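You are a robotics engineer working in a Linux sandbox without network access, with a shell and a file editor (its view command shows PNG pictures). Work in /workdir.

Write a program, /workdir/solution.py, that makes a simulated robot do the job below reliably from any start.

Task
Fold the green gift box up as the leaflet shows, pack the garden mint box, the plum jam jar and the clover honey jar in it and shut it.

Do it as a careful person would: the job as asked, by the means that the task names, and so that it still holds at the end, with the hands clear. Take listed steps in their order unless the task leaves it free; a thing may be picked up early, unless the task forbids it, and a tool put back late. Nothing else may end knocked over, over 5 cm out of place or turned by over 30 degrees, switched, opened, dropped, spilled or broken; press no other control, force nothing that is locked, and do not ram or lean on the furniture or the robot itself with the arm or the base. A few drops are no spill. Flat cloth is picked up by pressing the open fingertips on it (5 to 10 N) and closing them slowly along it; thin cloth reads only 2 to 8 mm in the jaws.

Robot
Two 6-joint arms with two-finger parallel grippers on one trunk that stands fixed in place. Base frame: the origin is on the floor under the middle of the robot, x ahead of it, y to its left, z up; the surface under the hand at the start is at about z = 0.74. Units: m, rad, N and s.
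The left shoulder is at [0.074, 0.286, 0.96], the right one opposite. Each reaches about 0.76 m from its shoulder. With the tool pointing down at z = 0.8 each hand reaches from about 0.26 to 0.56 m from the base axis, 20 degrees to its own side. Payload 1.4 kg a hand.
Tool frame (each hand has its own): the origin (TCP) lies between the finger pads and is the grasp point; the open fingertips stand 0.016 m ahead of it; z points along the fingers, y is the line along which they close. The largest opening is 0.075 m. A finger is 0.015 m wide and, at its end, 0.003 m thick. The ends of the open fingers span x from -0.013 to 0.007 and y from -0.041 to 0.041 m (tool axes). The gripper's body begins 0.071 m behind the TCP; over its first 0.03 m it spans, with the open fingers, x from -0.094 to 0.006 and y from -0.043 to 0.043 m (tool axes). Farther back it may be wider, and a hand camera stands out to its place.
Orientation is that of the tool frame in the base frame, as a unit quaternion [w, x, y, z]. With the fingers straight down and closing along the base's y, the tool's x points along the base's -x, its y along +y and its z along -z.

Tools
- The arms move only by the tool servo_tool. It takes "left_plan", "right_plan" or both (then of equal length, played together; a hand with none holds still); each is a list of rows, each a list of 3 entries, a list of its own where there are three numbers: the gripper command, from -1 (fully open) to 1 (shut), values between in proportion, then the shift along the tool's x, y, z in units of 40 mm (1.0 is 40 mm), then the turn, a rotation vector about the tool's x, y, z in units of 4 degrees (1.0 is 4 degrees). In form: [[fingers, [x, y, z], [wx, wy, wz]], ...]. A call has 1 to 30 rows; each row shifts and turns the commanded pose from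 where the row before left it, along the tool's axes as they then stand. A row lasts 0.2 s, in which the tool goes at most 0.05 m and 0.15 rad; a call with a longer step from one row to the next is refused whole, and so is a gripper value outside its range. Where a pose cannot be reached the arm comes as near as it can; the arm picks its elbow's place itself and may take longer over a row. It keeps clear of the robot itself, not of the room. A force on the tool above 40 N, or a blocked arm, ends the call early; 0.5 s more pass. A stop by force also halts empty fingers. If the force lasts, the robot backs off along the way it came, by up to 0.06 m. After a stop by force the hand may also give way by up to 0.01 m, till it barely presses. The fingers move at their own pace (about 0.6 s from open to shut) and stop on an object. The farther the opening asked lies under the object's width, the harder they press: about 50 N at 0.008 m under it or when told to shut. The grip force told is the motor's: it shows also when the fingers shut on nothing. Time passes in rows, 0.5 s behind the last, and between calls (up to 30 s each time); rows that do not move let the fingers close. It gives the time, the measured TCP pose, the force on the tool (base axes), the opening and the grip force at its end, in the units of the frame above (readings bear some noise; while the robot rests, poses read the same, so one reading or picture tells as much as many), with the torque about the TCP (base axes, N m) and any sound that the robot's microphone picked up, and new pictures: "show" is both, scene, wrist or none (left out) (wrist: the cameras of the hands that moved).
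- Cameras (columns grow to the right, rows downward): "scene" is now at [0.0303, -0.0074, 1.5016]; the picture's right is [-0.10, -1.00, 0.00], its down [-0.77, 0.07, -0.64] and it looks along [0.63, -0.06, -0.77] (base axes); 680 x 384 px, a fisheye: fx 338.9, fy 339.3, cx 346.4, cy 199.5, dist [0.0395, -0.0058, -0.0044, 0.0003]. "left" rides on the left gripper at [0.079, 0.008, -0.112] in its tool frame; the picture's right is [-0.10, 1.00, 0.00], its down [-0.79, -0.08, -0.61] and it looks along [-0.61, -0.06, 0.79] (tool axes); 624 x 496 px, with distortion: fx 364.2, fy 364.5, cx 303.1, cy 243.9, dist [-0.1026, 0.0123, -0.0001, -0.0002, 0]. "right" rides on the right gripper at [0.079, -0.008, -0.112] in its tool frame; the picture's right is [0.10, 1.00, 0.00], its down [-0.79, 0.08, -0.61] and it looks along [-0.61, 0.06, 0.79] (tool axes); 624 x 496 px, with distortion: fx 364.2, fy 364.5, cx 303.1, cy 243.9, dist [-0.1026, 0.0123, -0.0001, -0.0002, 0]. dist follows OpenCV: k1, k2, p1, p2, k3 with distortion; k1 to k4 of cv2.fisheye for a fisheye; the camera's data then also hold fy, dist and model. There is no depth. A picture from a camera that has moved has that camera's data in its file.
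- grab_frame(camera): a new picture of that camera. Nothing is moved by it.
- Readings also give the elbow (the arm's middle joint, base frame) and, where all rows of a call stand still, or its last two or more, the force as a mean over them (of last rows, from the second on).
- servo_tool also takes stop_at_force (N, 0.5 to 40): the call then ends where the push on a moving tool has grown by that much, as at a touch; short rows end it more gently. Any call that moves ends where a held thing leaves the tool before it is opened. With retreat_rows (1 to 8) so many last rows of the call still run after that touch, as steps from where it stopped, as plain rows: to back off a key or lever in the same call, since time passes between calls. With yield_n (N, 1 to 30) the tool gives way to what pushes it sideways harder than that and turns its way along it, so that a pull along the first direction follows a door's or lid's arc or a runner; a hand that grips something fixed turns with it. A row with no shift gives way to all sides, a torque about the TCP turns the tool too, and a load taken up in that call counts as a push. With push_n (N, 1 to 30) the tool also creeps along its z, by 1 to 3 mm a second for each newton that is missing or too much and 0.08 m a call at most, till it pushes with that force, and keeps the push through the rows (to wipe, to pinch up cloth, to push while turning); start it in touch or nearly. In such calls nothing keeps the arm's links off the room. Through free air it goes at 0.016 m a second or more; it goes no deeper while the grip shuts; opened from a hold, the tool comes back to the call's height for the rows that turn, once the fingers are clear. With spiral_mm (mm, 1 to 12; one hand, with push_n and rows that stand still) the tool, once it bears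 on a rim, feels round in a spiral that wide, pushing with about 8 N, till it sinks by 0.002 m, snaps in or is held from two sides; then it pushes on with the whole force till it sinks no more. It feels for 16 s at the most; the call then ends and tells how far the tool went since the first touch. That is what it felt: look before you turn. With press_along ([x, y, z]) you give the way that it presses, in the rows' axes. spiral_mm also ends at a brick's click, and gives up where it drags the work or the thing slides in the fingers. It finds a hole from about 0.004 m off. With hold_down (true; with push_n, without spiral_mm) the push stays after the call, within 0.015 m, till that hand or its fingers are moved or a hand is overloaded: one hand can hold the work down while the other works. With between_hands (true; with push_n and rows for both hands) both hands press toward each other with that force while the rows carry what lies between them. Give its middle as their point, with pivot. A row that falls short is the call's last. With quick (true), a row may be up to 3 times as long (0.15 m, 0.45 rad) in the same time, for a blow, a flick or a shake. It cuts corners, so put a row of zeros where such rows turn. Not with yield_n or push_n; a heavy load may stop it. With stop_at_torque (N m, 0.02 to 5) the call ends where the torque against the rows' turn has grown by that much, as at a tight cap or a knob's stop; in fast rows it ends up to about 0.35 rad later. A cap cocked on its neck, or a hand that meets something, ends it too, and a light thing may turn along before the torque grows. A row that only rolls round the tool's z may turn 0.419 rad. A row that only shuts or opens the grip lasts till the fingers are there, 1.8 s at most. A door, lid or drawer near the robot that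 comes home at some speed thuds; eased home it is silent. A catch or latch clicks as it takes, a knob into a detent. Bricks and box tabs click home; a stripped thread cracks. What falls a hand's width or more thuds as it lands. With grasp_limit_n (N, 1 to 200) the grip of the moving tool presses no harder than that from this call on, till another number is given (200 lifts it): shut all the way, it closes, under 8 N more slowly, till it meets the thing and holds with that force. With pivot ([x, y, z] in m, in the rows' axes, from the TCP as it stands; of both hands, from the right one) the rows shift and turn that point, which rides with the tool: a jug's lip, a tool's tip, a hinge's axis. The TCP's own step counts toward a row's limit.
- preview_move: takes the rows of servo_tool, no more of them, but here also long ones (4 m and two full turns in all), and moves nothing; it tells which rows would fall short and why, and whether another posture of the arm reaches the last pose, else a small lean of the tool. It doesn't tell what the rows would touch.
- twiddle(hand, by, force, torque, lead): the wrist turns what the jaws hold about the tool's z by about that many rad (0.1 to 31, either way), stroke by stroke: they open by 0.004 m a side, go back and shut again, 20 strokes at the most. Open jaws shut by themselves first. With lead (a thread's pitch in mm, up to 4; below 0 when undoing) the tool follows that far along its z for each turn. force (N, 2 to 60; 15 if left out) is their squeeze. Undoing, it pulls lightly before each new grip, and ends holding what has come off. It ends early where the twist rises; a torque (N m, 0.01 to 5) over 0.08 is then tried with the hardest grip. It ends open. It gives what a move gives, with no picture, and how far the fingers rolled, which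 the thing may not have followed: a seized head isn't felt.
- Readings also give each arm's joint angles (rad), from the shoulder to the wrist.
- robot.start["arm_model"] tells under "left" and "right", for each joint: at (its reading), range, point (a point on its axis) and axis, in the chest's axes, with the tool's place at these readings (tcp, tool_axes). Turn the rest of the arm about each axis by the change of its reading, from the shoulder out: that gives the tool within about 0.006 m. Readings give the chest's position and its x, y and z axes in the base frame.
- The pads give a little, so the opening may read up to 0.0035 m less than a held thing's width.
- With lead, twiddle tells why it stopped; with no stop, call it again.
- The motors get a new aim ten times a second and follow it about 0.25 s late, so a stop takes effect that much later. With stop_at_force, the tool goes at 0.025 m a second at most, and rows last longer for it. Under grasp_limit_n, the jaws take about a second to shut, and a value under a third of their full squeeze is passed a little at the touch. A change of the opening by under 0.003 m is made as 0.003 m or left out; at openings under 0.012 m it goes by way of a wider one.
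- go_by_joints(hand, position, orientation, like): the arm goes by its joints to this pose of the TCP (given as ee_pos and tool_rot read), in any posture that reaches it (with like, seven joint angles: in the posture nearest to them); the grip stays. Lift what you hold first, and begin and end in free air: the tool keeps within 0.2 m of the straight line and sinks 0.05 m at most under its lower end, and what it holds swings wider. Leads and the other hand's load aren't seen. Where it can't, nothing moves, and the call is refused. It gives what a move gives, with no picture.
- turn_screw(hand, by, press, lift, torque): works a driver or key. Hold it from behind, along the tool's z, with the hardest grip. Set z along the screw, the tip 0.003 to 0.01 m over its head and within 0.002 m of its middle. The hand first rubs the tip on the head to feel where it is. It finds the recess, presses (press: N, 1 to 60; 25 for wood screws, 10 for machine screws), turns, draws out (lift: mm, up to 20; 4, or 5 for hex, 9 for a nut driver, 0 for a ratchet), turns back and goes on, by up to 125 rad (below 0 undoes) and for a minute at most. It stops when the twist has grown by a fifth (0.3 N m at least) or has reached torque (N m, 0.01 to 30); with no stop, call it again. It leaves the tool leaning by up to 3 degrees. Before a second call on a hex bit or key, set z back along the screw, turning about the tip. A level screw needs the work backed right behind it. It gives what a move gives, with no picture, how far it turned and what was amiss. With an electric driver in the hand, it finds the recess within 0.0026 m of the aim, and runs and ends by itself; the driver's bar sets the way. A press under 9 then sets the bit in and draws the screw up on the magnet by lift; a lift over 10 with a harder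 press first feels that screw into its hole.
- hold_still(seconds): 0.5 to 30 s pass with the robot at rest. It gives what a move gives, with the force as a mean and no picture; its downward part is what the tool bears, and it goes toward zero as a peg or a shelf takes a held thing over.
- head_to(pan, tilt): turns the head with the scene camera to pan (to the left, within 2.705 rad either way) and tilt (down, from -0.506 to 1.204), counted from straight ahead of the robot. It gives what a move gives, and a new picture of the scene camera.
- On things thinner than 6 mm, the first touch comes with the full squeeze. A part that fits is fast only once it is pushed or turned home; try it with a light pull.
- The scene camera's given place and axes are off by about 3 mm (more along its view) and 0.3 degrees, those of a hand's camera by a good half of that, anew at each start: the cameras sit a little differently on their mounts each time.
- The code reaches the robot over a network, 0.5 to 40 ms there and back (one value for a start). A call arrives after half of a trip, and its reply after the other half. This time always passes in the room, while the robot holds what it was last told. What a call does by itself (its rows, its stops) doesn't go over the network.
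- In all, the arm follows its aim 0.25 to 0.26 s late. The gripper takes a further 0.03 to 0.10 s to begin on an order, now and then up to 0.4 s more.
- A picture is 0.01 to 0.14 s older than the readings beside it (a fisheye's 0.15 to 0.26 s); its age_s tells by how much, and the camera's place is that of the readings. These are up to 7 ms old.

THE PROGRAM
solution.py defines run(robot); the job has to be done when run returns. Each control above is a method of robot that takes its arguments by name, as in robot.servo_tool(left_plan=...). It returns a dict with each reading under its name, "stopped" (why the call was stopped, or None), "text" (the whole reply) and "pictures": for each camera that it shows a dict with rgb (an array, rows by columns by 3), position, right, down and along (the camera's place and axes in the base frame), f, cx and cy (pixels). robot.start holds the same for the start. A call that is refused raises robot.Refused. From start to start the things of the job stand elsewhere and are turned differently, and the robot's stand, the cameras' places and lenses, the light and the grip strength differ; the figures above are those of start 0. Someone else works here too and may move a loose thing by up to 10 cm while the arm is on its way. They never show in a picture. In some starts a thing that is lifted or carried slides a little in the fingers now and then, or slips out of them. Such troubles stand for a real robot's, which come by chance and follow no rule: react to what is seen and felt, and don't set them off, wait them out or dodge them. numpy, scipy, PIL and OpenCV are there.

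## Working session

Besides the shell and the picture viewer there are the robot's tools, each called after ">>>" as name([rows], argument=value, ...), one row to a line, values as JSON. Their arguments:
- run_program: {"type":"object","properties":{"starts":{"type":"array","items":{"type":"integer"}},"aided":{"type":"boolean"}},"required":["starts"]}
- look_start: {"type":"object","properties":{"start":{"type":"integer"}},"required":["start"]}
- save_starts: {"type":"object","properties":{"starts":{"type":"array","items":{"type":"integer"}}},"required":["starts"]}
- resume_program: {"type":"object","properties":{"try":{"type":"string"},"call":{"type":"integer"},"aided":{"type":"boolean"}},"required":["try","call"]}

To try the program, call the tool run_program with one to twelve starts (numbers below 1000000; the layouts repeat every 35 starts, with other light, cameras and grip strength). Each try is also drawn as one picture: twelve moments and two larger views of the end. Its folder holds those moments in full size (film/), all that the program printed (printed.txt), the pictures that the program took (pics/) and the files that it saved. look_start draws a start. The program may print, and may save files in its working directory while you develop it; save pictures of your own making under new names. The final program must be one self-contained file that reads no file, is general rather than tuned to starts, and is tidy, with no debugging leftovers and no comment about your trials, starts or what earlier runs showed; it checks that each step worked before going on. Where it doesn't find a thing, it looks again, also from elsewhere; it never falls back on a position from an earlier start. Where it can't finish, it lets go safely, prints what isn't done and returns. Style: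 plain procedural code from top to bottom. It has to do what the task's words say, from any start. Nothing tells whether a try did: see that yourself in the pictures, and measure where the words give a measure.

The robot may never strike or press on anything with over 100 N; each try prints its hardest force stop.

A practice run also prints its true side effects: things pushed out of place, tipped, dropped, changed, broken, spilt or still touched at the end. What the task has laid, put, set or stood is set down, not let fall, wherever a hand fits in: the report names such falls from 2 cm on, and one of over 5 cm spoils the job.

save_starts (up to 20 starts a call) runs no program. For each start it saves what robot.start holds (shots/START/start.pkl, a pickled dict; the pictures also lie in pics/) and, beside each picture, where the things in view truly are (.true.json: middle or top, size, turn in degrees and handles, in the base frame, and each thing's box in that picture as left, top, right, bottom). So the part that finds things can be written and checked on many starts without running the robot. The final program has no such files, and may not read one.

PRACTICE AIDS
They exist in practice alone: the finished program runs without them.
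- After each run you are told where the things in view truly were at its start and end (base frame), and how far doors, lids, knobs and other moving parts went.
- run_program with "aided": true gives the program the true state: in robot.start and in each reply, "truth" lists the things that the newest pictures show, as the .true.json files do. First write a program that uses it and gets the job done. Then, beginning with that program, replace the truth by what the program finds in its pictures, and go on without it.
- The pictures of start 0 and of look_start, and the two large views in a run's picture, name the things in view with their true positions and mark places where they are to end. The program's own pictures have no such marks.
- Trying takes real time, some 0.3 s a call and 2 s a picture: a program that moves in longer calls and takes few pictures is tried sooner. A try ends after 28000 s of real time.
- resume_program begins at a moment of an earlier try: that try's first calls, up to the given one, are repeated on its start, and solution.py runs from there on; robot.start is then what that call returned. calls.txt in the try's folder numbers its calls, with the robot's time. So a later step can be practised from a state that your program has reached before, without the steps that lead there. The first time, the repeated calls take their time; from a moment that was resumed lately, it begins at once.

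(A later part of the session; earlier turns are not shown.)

```bash
cd /workdir/dev && ls && wc -l *.py
```

```text
arm.py
arm0.py
ba.py
base.py
blank0.py
blank1.py
cal.pkl
cal2.pkl
cam.py
chk.py
dbg.py
dr.py
f2.py
feas.py
fold.py
geo.py
kin.py
lay.py
lg.py
lg2.py
log.pkl
marks.pkl
mk
motion.py
old
ortho.png
out.txt
pr
pvx.pkl
see.py
sh.py
st.py
stages.py
t.jpg
t.png
t1.py
t2.png
t2.py
t3.py
table.py
tabs.py
tv.py
v1.py
v2.py
v3.py
v4.py
vis.py
vis0.py
   253 arm.py
   234 arm0.py
    71 ba.py
   114 base.py
    82 blank0.py
    22 blank1.py
    23 cam.py
    83 chk.py
    85 dbg.py
    35 dr.py
    28 f2.py
    44 feas.py
   321 fold.py
    73 geo.py
    25 kin.py
    26 lay.py
     7 lg.py
     9 lg2.py
   133 motion.py
   226 see.py
    20 sh.py
    14 st.py
     1 stages.py
    25 t1.py
    16 t2.py
    11 t3.py
   198 table.py
    18 tabs.py
    13 tv.py
    12 v1.py
    39 v2.py
    35 v3.py
    36 v4.py
    31 vis.py
    31 vis0.py
  2394 total
```

```bash
cd /workdir/dev && cat arm.py
```

```text
import re
import numpy as np
import cv2
from scipy.spatial.transform import Rotation

# ---------------------------------------------------------------- geometry

def turn(axis, degrees):
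    return Rotation.from_rotvec(np.radians(degrees) * np.array(axis, float)).as_matrix()
def from_vector(v):
    return cv2.Rodrigues(np.asarray(v, float))[0]
def to_vector(R):
    return Rotation.from_matrix(R).as_rotvec()
def rx(a):
    return np.array([[1, 0, 0], [0, np.cos(a), -np.sin(a)], [0, np.sin(a), np.cos(a)]])
def ry(a):
    return np.array([[np.cos(a), 0, np.sin(a)], [0, 1, 0], [-np.sin(a), 0, np.cos(a)]])
def rz(a):
    return np.array([[np.cos(a), -np.sin(a), 0], [np.sin(a), np.cos(a), 0], [0, 0, 1]])
def cos(degrees):
    return np.cos(np.radians(degrees))
def sin(degrees):
    return np.sin(np.radians(degrees))
def vec(*v):
    return np.array(v, float)

# ---------------------------------------------------------------- arms
SIDE = {'left': 1, 'right': -1}
Q_LOW = vec(-2.58, -1.535, 0.035, -1.535, -1.535, -2.059)
Q_HIGH = vec(2.58, 2.059, 3.054, 1.535, 1.535, 2.059)
STIFFNESS = vec(80, 80, 80, 20, 10, 10)
FLANGE = vec(0.044, 0, 0.1663)
TIP = vec(0, 0, 0.016)
HULL = np.array([(x, y * s, z) for x, y, z in ((7, 41, 0), (-94, 43, -76), (95, 18, -120), (95, 18, -150), (-74, 20, -215), (-14, 20, -215)) for s in (1, -1)]) / 1000
TABLE = 0.74
UP, NONE = vec(0, 0, 1), vec(0, 0, 0)
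S = {}

def shoulder(h):
    return vec(0.06, 0.3 * SIDE[h], 0.96)
def frames(h, q):
    R = rz(q[0])
    points, axes = [shoulder(h)], [R[:, 2]]
    p = points[0] + R @ [0.02, 0, 0]
    for j, link in ((1, [0, 0, 0.264]), (2, [-0.06, 0, 0.245]), (3, [0, 0, 0.074])):
        points.append(p); axes.append(R[:, 1])
        R = R @ ry(q[j]); p = p + R @ link
    points += [p, p]
    axes.append(R[:, 0]); R = R @ rx(q[4]); axes.append(R[:, 2])
    return np.array(points), np.array(axes), R @ rz(q[5])
def fk(h, q):
    points, _, R = frames(h, q)
    return points[5] + R @ FLANGE, R
def ik(h, p, R):
    w = p - R @ FLANGE - shoulder(h)
    q1 = np.arctan2(w[1], w[0])
    M = rz(-q1) @ R
    phi = np.arctan2(M[0, 2], M[2, 2]) % (2 * np.pi)
    r, z = np.hypot(w[0], w[1]) - 0.02 - 0.074 * np.sin(phi), w[2] - 0.074 * np.cos(phi)
    a, b = 0.264, np.hypot(0.06, 0.245)
    c = (r * r + z * z - a * a - b * b) / (2 * a * b)
    e = np.arccos(np.clip(c, -1, 1))
    q2 = np.arctan2(r, z) - np.arctan2(b * np.sin(e), a + b * np.cos(e))
    q3 = e + np.arctan2(0.06, 0.245)
    q = vec(q1, q2, q3, phi - q2 - q3, np.arcsin(np.clip(-M[1, 2], -1, 1)), np.arctan2(M[1, 0], M[1, 1]))
    return q, min(np.min(q - Q_LOW), np.min(Q_HIGH - q), (1 - c) * 3)
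def gravity(h, q):
    P, A, R = frames(h, q)
    centres = np.array([(P[1] + P[2]) / 2, (P[2] + P[3]) / 2, (P[3] + P[5]) / 2, P[5], P[5] + R @ [0.005, 0, 0.09]])
    weights = vec(1.47, 0.98, 0.47, 0.4, 0.55) * 9.81
    torque = np.zeros(6)
    for j in range(1, 6):
        d = weights[j - 1:] @ (centres[j - 1:] - P[j])
        torque[j] = d[0] * A[j, 1] - d[1] * A[j, 0]
    return torque
def joint_error(h, q):
    offset, sag, play = KNOWN[SLOT[h]][12:].reshape(3, 6)
    g = gravity(h, q)
    return offset + sag * g + play * np.tanh(g / 0.1)
def true_pose(h, q):
    shift, twist = KNOWN[SLOT[h]][6:12].reshape(2, 3)
    p, R = fk(h, q + joint_error(h, q))
    Q = from_vector(twist)
    return Q @ (p - shoulder(h)) + shoulder(h) + shift, Q @ R
def reading_for(h, p, R):
    shift, twist = KNOWN[SLOT[h]][6:12].reshape(2, 3)
    Q = from_vector(twist)
    q, margin = ik(h, Q.T @ (p - shoulder(h) - shift) + shoulder(h), Q.T @ R)
    q = q - joint_error(h, q)
    return q, min(margin + 0.03, np.min(q - Q_LOW), np.min(Q_HIGH - q))
def friction(h, q):
    g = gravity(h, q)[1]
    return vec(0.55, 0.6 + 0.18 * abs(g), 1.39, 0.43, 0.19, 0.16) / STIFFNESS, vec(0, -0.04 * g, -0.19, 0, 0, 0) / STIFFNESS
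def read(reply):
    for h in SIDE:
        a, s = reply[h + '_joint angles'], -SIDE[h]
        S[h]['q'] = vec(s * a[0], a[1], a[3], a[4], s * (a[5] - np.pi / 2), s * a[6])
        S[h]['force'] = vec(*reply.get(h + '_mean force', reply[h + '_wrist_force']))
        S[h]['width'] = reply[h + '_width'] * 1000
        S[h]['grip'] = reply[h + '_gripper_force']
    S['reply'], S['last'] = reply, reply['text']
    return reply

# ---------------------------------------------------------------- poses in the box's frame (mm)
def box_frame():
    return vec(KNOWN[0], KNOWN[1], TABLE), rz(KNOWN[2])
def world(p):
    origin, Q = box_frame()
    return origin + np.asarray(p, float) @ Q.T / 1000
def local(p):
    origin, Q = box_frame()
    return (np.asarray(p) - origin) @ Q * 1000
def hand(camera, toward=0, lean=0):
    """fingers down, the camera toward one azimuth, then leaned over toward another"""
    return turn([-sin(toward), cos(toward), 0], lean) @ rz(np.radians(camera)) @ np.diag([1.0, -1, -1])
def pose(p, R, width=None, force=(0, 0, 0)):
    Q = box_frame()[1]
    return world(p), Q @ R, width, Q @ vec(*force)
def tip(h):
    p, R = true_pose(h, S[h]['q'])
    return p + R @ TIP, R
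def target(h, p, R):
    q, margin = reading_for(h, p - R @ TIP, R)
    if margin < -0.08:
        raise RuntimeError('a place is out of the %s arm\'s reach' % h)
    return np.clip(q, Q_LOW, Q_HIGH)
def easiest(h, choices):
    """of several lists of poses, the one that keeps the arm farthest from its limits and from the trunk"""
    def ease(p, R, *_):
        return min(reading_for(h, p - R @ TIP, R)[1], 0.1 + 4 * (np.min(p[0] + HULL @ R[0]) - 0.195), 0.1 + 4 * (p[0] - 0.24), 0.16)
    return max(choices, key=lambda keys: min(ease(*key) for key in keys))

def send(plans, **options):
    """plays the rows (joint command and opening) of one hand or both"""
    n = max(len(rows) for rows in plans.values())
    plans = {h: rows + rows[-1:] * (n - len(rows)) for h, rows in plans.items()}
    last = {h: (S[h]['command'], S[h]['opening']) for h in SIDE}
    call = {}
    for h, rows in plans.items():
        p, R = fk(h, S[h]['command'])
        call[h + '_plan'] = []
        for q, width in rows[:30]:
            p2, R2 = fk(h, q)
            call[h + '_plan'].append([float(np.clip(1 - width / 37.5, -1, 1)), (R.T @ (p2 - p) / 0.04).tolist(), (to_vector(R.T @ R2) / np.radians(4)).tolist()])
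            p, R = p2, R2
            S[h]['command'], S[h]['opening'] = q, width
    reply = read(S['robot'].servo_tool(**call, **options))
    if reply['stopped'] or 'out of reach' in reply['text']:
        for h in SIDE:
            S[h]['command'] = S[h]['q']
        if 'left the tool' not in str(reply['stopped']):
            raise RuntimeError(str(reply['stopped']) + ' '.join(l for l in reply['text'].split('\n') if 'reach' in l))
        done = min(n - 1, int(re.search(r'row (\d+)', reply['stopped']).group(1)))
        rest = {h: plans[h][done:] if h in plans else [last[h]] for h in SIDE}
        send({h: steps(h, S[h]['q'], *rest[h][0]) + rest[h][1:] for h in SIDE})
    elif n > 30:
        send({h: rows[30:] for h, rows in plans.items()}, **options)
def steps(h, q0, q1, width):
    """rows that take the command from q0 to q1, none longer than a row may be"""
    n = 1
    while True:
        qs = [q0 + (q1 - q0) * i / n for i in range(n + 1)]
        ps = [fk(h, q) for q in qs]
        over = max(max(np.linalg.norm(a[0] - b[0]) / 0.047, np.linalg.norm(to_vector(a[1].T @ b[1])) / 0.143) for a, b in zip(ps, ps[1:]))
        if over <= 1:
            return [(q, width) for q in qs[1:]]
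        n = int(np.ceil(n * over))
def command_for(h, point, force):
    """the joint command that holds the present target against friction and gives this push"""
    arm = S[h]
    P, A, R = frames(h, arm['target'])
    point = point + R @ arm.get('contact', np.zeros(3))
    dead, bias = friction(h, arm['target'])
    lead = arm['way'] * dead + bias + arm['trim']
    return np.clip(arm['target'] + lead + np.cross(A, point - P) @ force / STIFFNESS, Q_LOW, Q_HIGH)
def row_counts(h, keys, speed):
    counts = []
    for a, b in zip([S[h]['aim'], *keys], keys):
        turned = np.linalg.norm(to_vector(a[1].T @ b[1]))
        counts.append(int(np.ceil(max(1, np.linalg.norm(b[0] - a[0]) * 5000 / speed, turned / min(0.11, speed / 800), np.linalg.norm(b[3] - a[3]) / 5))))
    return counts
def plan(h, keys, counts):
    arm = S[h]
    p0, R0, w0, F0 = arm['aim']
    command, at, rows = arm['command'], arm['q'].copy(), []
    for (p, R, w, F), n in zip(keys, counts):
        w = w0 if w is None else w
        v = to_vector(R0.T @ R)
        for t in np.arange(1, n + 1) / n:
            point, force = p0 + (p - p0) * t, F0 + (F - F0) * t
            q = target(h, point, R0 @ from_vector(v * t))
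            if force.any():
                arm['way'], at = np.tanh((q - arm['target']) / 0.004), q
                arm['trim'] = arm['trim'] * 0.8
            else:
                moves = np.abs(q - at) > 0.002
                way = np.where(moves, np.sign(q - at), arm['way'])
                arm['trim'] = np.where(way == arm['way'], arm['trim'] * 0.9, 0)
                arm['way'], at = way, np.where(moves, q, at)
            arm['target'] = q
            new = command_for(h, point, force)
            rows += steps(h, command, new, w if w == 0 else w0 + (w - w0) * t)
            command = new
        p0, R0, w0, F0 = p, R, w, F
    arm['aim'] = p0, R0, w0, F0
    return rows
def move(h, keys, speed=120, rest=1, **options):
    rows = plan(h, keys, row_counts(h, keys, speed))
    send({h: rows + rows[-1:] * rest}, **options)
def move_both(left, right, speed=120, rest=1, **options):
    """both hands move, and pass their poses together"""
    counts = np.maximum(row_counts('left', left, speed), row_counts('right', right, speed))
    plans = {'left': plan('left', left, counts), 'right': plan('right', right, counts)}
    send({h: rows + rows[-1:] * rest for h, rows in plans.items()}, **options)
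def travel(h, key):
    arm = S[h]
    p, R, w, F = key
    w = arm['opening'] if w is None else w
    q = target(h, p, R)
    arm.update(aim=(p, R, w, F), target=q, way=np.sign(q - arm['q']), trim=np.zeros(6))
    rows = steps(h, arm['command'], command_for(h, p, F), w)
    send({h: rows + rows[-1:]})
def settle(h, within=1.5, tries=3):
    arm = S[h]
    for _ in range(tries):
        if np.linalg.norm(tip(h)[0] - arm['aim'][0]) * 1000 < within:
            return
        error = arm['target'] - arm['q']
        way = np.where(np.abs(error) > 0.0015, np.sign(error), arm['way'])
        arm['trim'] = np.clip(np.where(way * arm['way'] > 0, arm['trim'] + error, 0), -0.06, 0.06)
        arm['way'] = way
        rows = steps(h, arm['command'], command_for(h, arm['aim'][0], arm['aim'][3]), arm['opening'])
        send({h: rows + rows[-1:]})
def bear(h, newtons):
    """a hand that is in touch presses down till its reading shows that force; gives the push that it took"""
    p, R, w, F = S[h]['aim']
    for _ in range(4):
        missing = newtons - S[h]['force'][2]
        if abs(missing) < 2.5:
            break
        F = F - [0, 0, np.clip(missing, -12, 14)]
        move(h, [(p, R, w, F)], rest=2)
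    return -F[2]
def wait(seconds):
    read(S['robot'].hold_still(seconds=seconds))
def begin(robot):
    S.update(robot=robot, left={}, right={}, bent=set())
    read(robot.start)
    for h in SIDE:
        picture, (w, *xyz) = robot.start['pictures'][h], robot.start[h + '_tool_rot']
        R = Rotation.from_quat([*xyz, w]).as_matrix()
        S[h]['eye'] = R.T @ (picture['position'] - vec(*robot.start[h + '_ee_pos'])), R.T @ np.c_[picture['right'], picture['down'], picture['along']]
        S[h].update(command=S[h]['q'], target=S[h]['q'], opening=75, way=np.zeros(6), trim=np.zeros(6), aim=(*tip(h), 75, np.zeros(3)))
```

```bash
cd /workdir/dev && cat vis.py see.py
```

```text
# ---------------------------------------------------------------- the box (mm: x right, y toward the lid)
CARD = 3.0
def mirrored(half):
    return half + [(-x, y) for x, y in half[::-1]]
# name: parent, a point of the crease, azimuth in which the panel lies from it, outline in the flat blank
PANELS = {'base': (None, (0, 0), 0, mirrored([(98.3, -59), (98.3, 59)])),
          'front': ('base', (0, -59), -90, mirrored([(10, -121.6), (94.9, -121.6), (94.9, -59)])),
          'back': ('base', (0, 59), 90, mirrored([(94.9, 59), (94.9, 122)])),
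          'lid': ('back', (0, 122), 90, mirrored([(87.1, 122), (87.1, 236.4)])),
          'tuck': ('lid', (0, 236.4), 90, mirrored([(82.5, 236.4), (81.6, 277), (75.3, 287), (64, 292.7)]))}
for side, s in SIDE.items():
    EAR = [(94.9, 63), (146, 64), (149.4, 68), (149.4, 103.7), (125, 117.3), (94.9, 120.7)]
    for name, parent, crease, outline in (
            ('front ear', 'front', 94.9, [(x, -y) for x, y in EAR]),
            ('back ear', 'back', 94.9, EAR),
            ('outer', 'base', 98.3, [(98.3, -60.5), (161.3, -60.5), (161.3, 60.5), (98.3, 60.5)]),
            ('top', side + ' outer', 161.3, [(161.3, -56.4), (168.2, -56.4), (168.2, 56.4), (161.3, 56.4)]),
            ('inner', side + ' top', 168.2, [(168.2, -56.4), (228.5, -53), (228.5, 53), (168.2, 56.4)]),
            ('wing', 'lid', 87.1, [(87.1, 123.4), (105.7, 131), (118.3, 141.5), (131.7, 158.5), (140.5, 174), (140.4, 210.5), (87.1, 230)])):
        PANELS[side + ' ' + name] = (parent, (-s * crease, 0), 90 + 90 * s, [(-s * x, y) for x, y in outline])

def folded(angles):
    """for each panel the turn and shift that take it from the flat blank to its place"""
    placed = {'base': (np.eye(3), np.zeros(3))}
    for name, (parent, crease, out, _) in PANELS.items():
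        if parent:
            R, t = placed[parent]
            F, c = turn([sin(out), -cos(out), 0], angles.get(name, 0)), vec(*crease, CARD / 2)
            placed[name] = R @ F, t + R @ (c - F @ c)
    return placed

# ---------------------------------------------------------------- seeing the box
NAMES = list(PANELS)
def blank_map():
    """the number of the panel at each millimetre of the flat blank, -1 beside it"""
    image = np.full((600, 600), -1, np.int16)
    for i, name in enumerate(NAMES):
        cv2.fillPoly(image, [np.int32((np.array(PANELS[name][3]) + [300, 200]) * 16)], i, shift=4)
    return image
BLANK = blank_map()
def panel_at(xy):
    i = np.clip(np.rint(xy + [300, 200]), 0, 599).astype(int)
    return BLANK[i[..., 1], i[..., 0]]
def blank_edges():
    """points along the panels' edges: the panel, the place, the outward normal, and whether the edge is cut"""
    rows = []
    for i, name in enumerate(NAMES):
        outline = np.array(PANELS[name][3], float)
        for a, b in zip(outline, np.roll(outline, -1, 0)):
            length = np.linalg.norm(b - a)
            out = vec(b[1] - a[1], a[0] - b[0]) / length
            out *= np.sign(out @ (a - outline.mean(0)))
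            for s in np.arange(3 + (length - 6) % 6 / 2, length - 2.9, 6):
                p = a + (b - a) * s / length
                tab = abs(p[0]) > 225 and 17 < abs(p[1]) < 45
                if not tab and np.hypot(p[0], p[1] + 121.6) > 13:
                    rows.append([i, *p, CARD / 2, *out, 0, panel_at(p + 1.2 * out) < 0])
    rows = np.array(rows)
    return rows[:, 0].astype(int), rows[:, 1:4], rows[:, 4:7], rows[:, 7] > 0
EDGE_PANEL, EDGE_POINT, EDGE_OUT, EDGE_CUT = blank_edges()
def carried_by(name):
    return {name} | (carried_by(PANELS[name][0]) if PANELS[name][0] else set())
CARRIES = np.array([[crease in carried_by(name) for crease in NAMES[1:]] for name in NAMES])

# what is estimated: the box's x, y and turn, its crease angles, then for each camera the errors of its mount and of the arm under it
BOX = 2 + len(NAMES)
SLOT = {'scene': slice(BOX, BOX + 6), 'left': slice(BOX + 6, BOX + 36), 'right': slice(BOX + 36, BOX + 66)}
ARM_DOUBT = np.r_[[0.002] * 3, [0.003] * 3, [0.007] * 3, [0.01] * 3, [0.035] * 6, 0.001, 0.002, 0.002, 0.006, 0.01, 0.005, 0.001, 0.001, 0.001, 0.002, 0.003, 0.005]
DOUBT = np.diag(np.r_[[0.02] * 3, [0.002] * (BOX - 3), [0.003] * 3, [0.005] * 3, ARM_DOUBT, ARM_DOUBT] ** 2)
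KNOWN = np.zeros(len(DOUBT))
def angle(name):
    return np.degrees(KNOWN[2 + NAMES.index(name)])
def panels_in_room():
    origin, Q = box_frame()
    placed = folded({name: angle(name) for name in NAMES[1:]})
    return np.array([Q @ placed[name][0] for name in NAMES]), np.array([origin + Q @ placed[name][1] / 1000 for name in NAMES])
def wooden(red, green, blue):
    brown = (red - blue > 0.28) & (green - red < -0.07)
    return brown & (green > np.percentile(np.r_[green[brown], 5], 75) - 0.7)
def snap(camera):
    return as_view(camera, S['robot'].grab_frame(camera=camera)['pictures'][camera])
def as_view(camera, picture):
    """a picture with its greenness and the look of wood at each pixel"""
    view = dict(picture, camera=camera, slip=np.zeros(6), axes=np.c_[picture['right'], picture['down'], picture['along']])
    red, green, blue = np.log(cv2.GaussianBlur(picture['rgb'].astype(np.float32), (0, 0), 0.7) + 8).transpose(2, 0, 1)
    view['green'], view['wood'] = green - red, np.float32(wooden(red, green, blue))
    if camera in SIDE:
        offset, turned = S[camera]['eye']
        R = view['axes'] @ turned.T
        view['q'] = ik(camera, picture['position'] - R @ offset, R)[0]
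    return view
def camera_pose(view):
    """the camera's true place and axes, and how they shift and turn with each of its errors"""
    h, errors = view['camera'], KNOWN[SLOT[view['camera']]]
    if h in SIDE:
        p, R = true_pose(h, view['q'])
        C, A = p + R @ S[h]['eye'][0], R @ S[h]['eye'][1]
    else:
        C, A = vec(*view['position']), view['axes']
    C, A = C + A @ errors[:3] + view['slip'][:3], from_vector(view['slip'][3:]) @ A @ from_vector(errors[3:6])
    moves = [np.c_[A.T, np.zeros((3, 3))], np.c_[np.zeros((3, 3)), A.T]]
    if h in SIDE:
        points, axes, _ = frames(h, view['q'] + joint_error(h, view['q']))
        joints, g = np.c_[np.cross(axes, C - points), axes], gravity(h, view['q'])[:, None]
        moves += [np.eye(3, 6), np.c_[np.cross(np.eye(3), C - shoulder(h)), np.eye(3)], joints, joints * g, joints * np.tanh(g / 0.1)]
    return C, A, np.vstack(moves)
def project(view, q):
    """the pixels of points that are given in the camera's axes"""
    k, r = view['dist'], np.hypot(q[..., 0], q[..., 1]) + 1e-9
    t = np.arctan2(r, q[..., 2])
    if view['model'] == 'fisheye':
        scale = t * np.polyval([*k[3::-1], 1], t * t) / r
    else:
        t = np.tan(np.minimum(t, 1.05))
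        scale = t * np.polyval([k[4], k[1], k[0], 1], t * t) / r
    return np.stack([view['f'] * q[..., 0] * scale + view['cx'], view['fy'] * q[..., 1] * scale + view['cy']], -1)
def pick(image, pixels):
    pixels = np.float32(pixels)
    return cv2.remap(image, pixels[..., 0], pixels[..., 1], cv2.INTER_LINEAR)
def first_hit(C, P, turns, shifts, spared):
    """how far from the camera the rays toward these points meet the card, as a share of the points' distance"""
    start, way = np.einsum('kj,kji->ki', C - shifts, turns) * 1000, (P - C) @ turns * 1000
    share = (CARD / 2 - start[:, None, 2]) / (way[..., 2] + 1e-9)
    number = np.arange(len(NAMES))[:, None]
    hit = (panel_at(start[:, None, :2] + share[..., None] * way[..., :2]) == number) & (share > 0) & (number != spared)
    return np.where(hit, share, np.inf).min(0)
def match_edges(view, reach, turns, shifts, chosen):
    """seeks the card's edges within so many pixels of where they should be; gives points, panels, gradients, offsets and how many are belied"""
    C, A, _ = camera_pose(view)
    panel, R = EDGE_PANEL[chosen], turns[EDGE_PANEL[chosen]]
    P = np.einsum('nij,nj->ni', R, EDGE_POINT[chosen] / 1000) + shifts[panel]
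    out = np.einsum('nij,nj->ni', R, EDGE_OUT[chosen])
    distance = np.linalg.norm(P - C, axis=1)
    ray, face = (P - C) / distance[:, None], R[:, :, 2]
    face = -face * np.sign((face * ray).sum(1))[:, None]
    side = np.cross(np.cross(face, out), ray)
    side *= (np.sign((side * out).sum(1)) / (np.linalg.norm(side, axis=1) + 1e-9))[:, None]
    band = -(face * side).sum(1) * CARD / 1000
    rim = P + np.where(EDGE_CUT[chosen, None], face, side) * CARD / 2000
    pixel = project(view, (rim - C) @ A)
    normal = project(view, (rim + side * 0.001 - C) @ A) - pixel
    gain = np.linalg.norm(normal, axis=1) * 1000 + 1e-6
    band = np.where(EDGE_CUT[chosen], np.maximum(band, 0), 0) * gain
    seen = ((pixel > 4) & (pixel < np.array(view['green'].shape[::-1]) - 5)).all(1) & (distance > 0.06) & (gain > 200)
    seen &= first_hit(C, P, turns, shifts, panel) > 1 - 0.004 / distance
    backed = np.isfinite(first_hit(C, rim + side * ((band + 3) / gain)[:, None], turns, shifts, -1))
    seen &= np.isfinite(first_hit(C, rim - side * (2.5 / gain)[:, None], turns, shifts, -1)) & (~backed | (band > 0.9))
    if not seen.any():
        return np.zeros((0, 3)), panel[:0], np.zeros((0, 3)), np.zeros(0), 0
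    P, panel, pixel, normal, side, gain, band, backed = (a[seen] for a in (P, panel, pixel, normal, side, gain, band, backed))
    stride = np.where(backed, np.maximum(0.5, band / 6), 0.5)[:, None]
    n = int(2 * reach) + 1
    offsets = np.arange(-n - 12, n + 13) * stride
    line = pixel[:, None] + (offsets + (backed * band / 2)[:, None])[..., None] * (normal * 1000 / gain[:, None])[:, None]
    green, wood = pick(view['green'], line), pick(view['wood'], line)
    def at(profile, k):
        return profile[:, 12 + k:profile.shape[1] - 12 + k]
    def strength(k):
        return np.where(backed[:, None], np.minimum(at(green, k - 7), at(green, k + 7)) - at(green, k), at(green, k - 2) - at(green, k + 2))
    before, here, after = strength(-1), strength(0), strength(1)
    beyond = np.where(backed[:, None], at(green, 7) > 0.15, np.maximum(at(wood, 6), at(wood, 12) * (band > 2)[:, None]) > 0.5)
    found = (here > 0.1) & (here >= before) & (here > after) & (at(green, -6) > 0.15) & beyond & (np.abs(at(offsets, 0)) <= reach)
    exact = at(offsets, 0) + stride * (before - after) / (2 * np.minimum(before + after - 2 * here, -1e-6))
    best = np.where(found, np.abs(exact) - 2 * here, np.inf).argmin(1)
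    offset, ok = exact[np.arange(len(P)), best], found.any(1)
    belied = ~ok & ((wood[:, n + 6] > 0.5) | (green[:, n + 9:n + 19].min(1) > 0.2))
    return P[ok], panel[ok], (side * gain[:, None])[ok], offset[ok], belied.sum()
def fit(views, reaches, prior, free=len(KNOWN)):
    """moves the estimate till the card's edges lie on those in the pictures; gives its new doubt and the number of edges that agree"""
    weight = np.linalg.inv(DOUBT[:free, :free])
    for reach in reaches:
        turns, shifts = panels_in_room()
        parents = [NAMES.index(PANELS[name][0]) for name in NAMES[1:]]
        hinges = np.array([turns[k] @ vec(*PANELS[name][1], CARD / 2) / 1000 + shifts[k] for k, name in zip(parents, NAMES[1:])])
        axes = np.array([turns[k] @ vec(sin(PANELS[name][2]), -cos(PANELS[name][2]), 0) for k, name in zip(parents, NAMES[1:])])
        H, b, own, agree = weight.copy(), weight @ (prior - KNOWN)[:free], [], 0
        for view in views:
            P, panel, g, offset, view['belied'] = match_edges(view, reach, turns, shifts, EDGE_PANEL >= 0)
            C, _, moves = camera_pose(view)
            J, K = np.zeros((len(P), len(KNOWN))), -np.c_[g, np.cross(P - C, g)]
            J[:, :2], J[:, 2] = g[:, :2], np.cross(P - shifts[0], g)[:, 2]
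            J[:, 3:BOX] = (np.cross(axes, P[:, None] - hinges) * g[:, None]).sum(2) * CARRIES[panel]
            J[:, SLOT[view['camera']]] = K @ moves.T
            w = 0.5 / (1 + (offset / max(0.8, reach / 3)) ** 2) / max(1, reach / 4)
            J, loose = J[:, :free], np.diag(1 / np.repeat((0.0007, 0.0025) if view['camera'] in SIDE else (0.0003, 0.0005), 3) ** 2)
            U, V, c = np.linalg.inv(K.T * w @ K + loose), K.T * w @ J, K.T * w @ offset - loose @ view['slip']
            H += J.T * w @ J - V.T @ U @ V
            b += J.T * w @ offset - V.T @ U @ c
            own.append((U, V, c))
            view['agree'] = (np.abs(offset) < 1.2).sum()
            agree += view['agree']
        step = np.linalg.solve(H, b)
        KNOWN[:free] += step
        for view, (U, V, c) in zip(views, own):
            view['slip'] += U @ (c - V @ step)
    return np.linalg.inv(H), agree
def search_box(views, span, step, turn_span, turn_step):
    """tries the box all around the present estimate and keeps the pose that covers most green and least wood"""
    flat = np.mgrid[-230:231:23, -115:300:23].reshape(2, -1).T
    panel = panel_at(flat)
    flat, panel = np.c_[flat, np.full(len(flat), CARD)][panel >= 0], panel[panel >= 0]
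    turns, shifts = panels_in_room()
    P = np.einsum('nij,nj->ni', turns[panel], flat / 1000) + shifts[panel] - shifts[0]
    grid = np.mgrid[-span:span + 1e-6:step, -span:span + 1e-6:step, 0:1].reshape(3, -1).T
    yaws = np.radians(np.arange(-turn_span, turn_span + 0.1, turn_step))
    score = np.zeros((len(yaws), len(grid))) - 20 * np.linalg.norm(grid, axis=1) - np.abs(yaws)[:, None]
    for view in views:
        C, A, _ = camera_pose(view)
        evidence = np.float32(view['green'] > 0.15) - view['wood']
        for i, yaw in enumerate(yaws):
            score[i] += pick(evidence, project(view, (grid[:, None] + P @ rz(yaw).T + shifts[0] - C) @ A)).sum(1)
    i, k = np.unravel_index(score.argmax(), score.shape)
    KNOWN[:3] += [*grid[k, :2], yaws[i]]
    return score.max() / len(P)
def search_crease(views, name, low, high):
    """tries a crease at all angles of this range and keeps the one whose edges agree best"""
    i, likely = NAMES.index(name), angle(name)
    chosen, scores = CARRIES[EDGE_PANEL, i - 1], {}
    for degrees in np.arange(low, high + 1, 3):
        KNOWN[2 + i] = np.radians(degrees)
        turns, shifts = panels_in_room()
        scores[degrees] = -0.03 * abs(degrees - likely)
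        for view in views:
            offset, belied = match_edges(view, 4, turns, shifts, chosen)[3:]
            scores[degrees] += np.exp(-(offset / 2.5) ** 2).sum() - 0.5 * belied
    best = max(scores, key=scores.get)
    KNOWN[2 + i] = np.radians(best)
    return scores[best]
def loosen(creases):
    """from now on the box and these creases may lie otherwise than believed; gives the belief"""
    DOUBT[:BOX] = DOUBT[:, :BOX] = 0
    DOUBT[:BOX, :BOX] = np.diag(np.r_[0.01, 0.01, 0.1, np.radians([creases.get(name, 0.1) for name in NAMES[1:]])] ** 2)
    return KNOWN.copy()
def look(*hands, expect={}):
    """finds the box anew, and measures the creases that have been worked; expect holds their likely angles"""
    views = [snap(camera) for camera in ('scene', *hands)]
    ranges = {name: (min(angle(name), likely) - 12, max(angle(name), likely) + 24) for name, likely in expect.items()}
    believe(expect)
    belief = loosen({name: 20 if name in expect else 2 for name in [*S['bent'], *expect]})
    for span, step, turn_span, turn_step in ((0.02, 0.005, 9, 3), (0.13, 0.013, 48, 6)):
        KNOWN[:] = belief
        search_box(views, span, step, turn_span, turn_step)
        prior = np.r_[KNOWN[:3], belief[3:]]
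        fit(views, (12, 8, 5, 3), prior, BOX)
        for name in expect:
            search_crease(views, name, *ranges[name])
            prior[2 + NAMES.index(name)] = KNOWN[2 + NAMES.index(name)]
        agree = fit(views, (4, 3, 2, 2), prior, BOX)[1]
        if agree > 40 + 2 * sum(view['belied'] for view in views):
            S['bent'] |= set(expect)
            return views
    KNOWN[:] = belief
    raise RuntimeError('the box is not seen as expected')
def believe(angles):
    for name, degrees in angles.items():
        KNOWN[2 + NAMES.index(name)] = np.radians(degrees)
```

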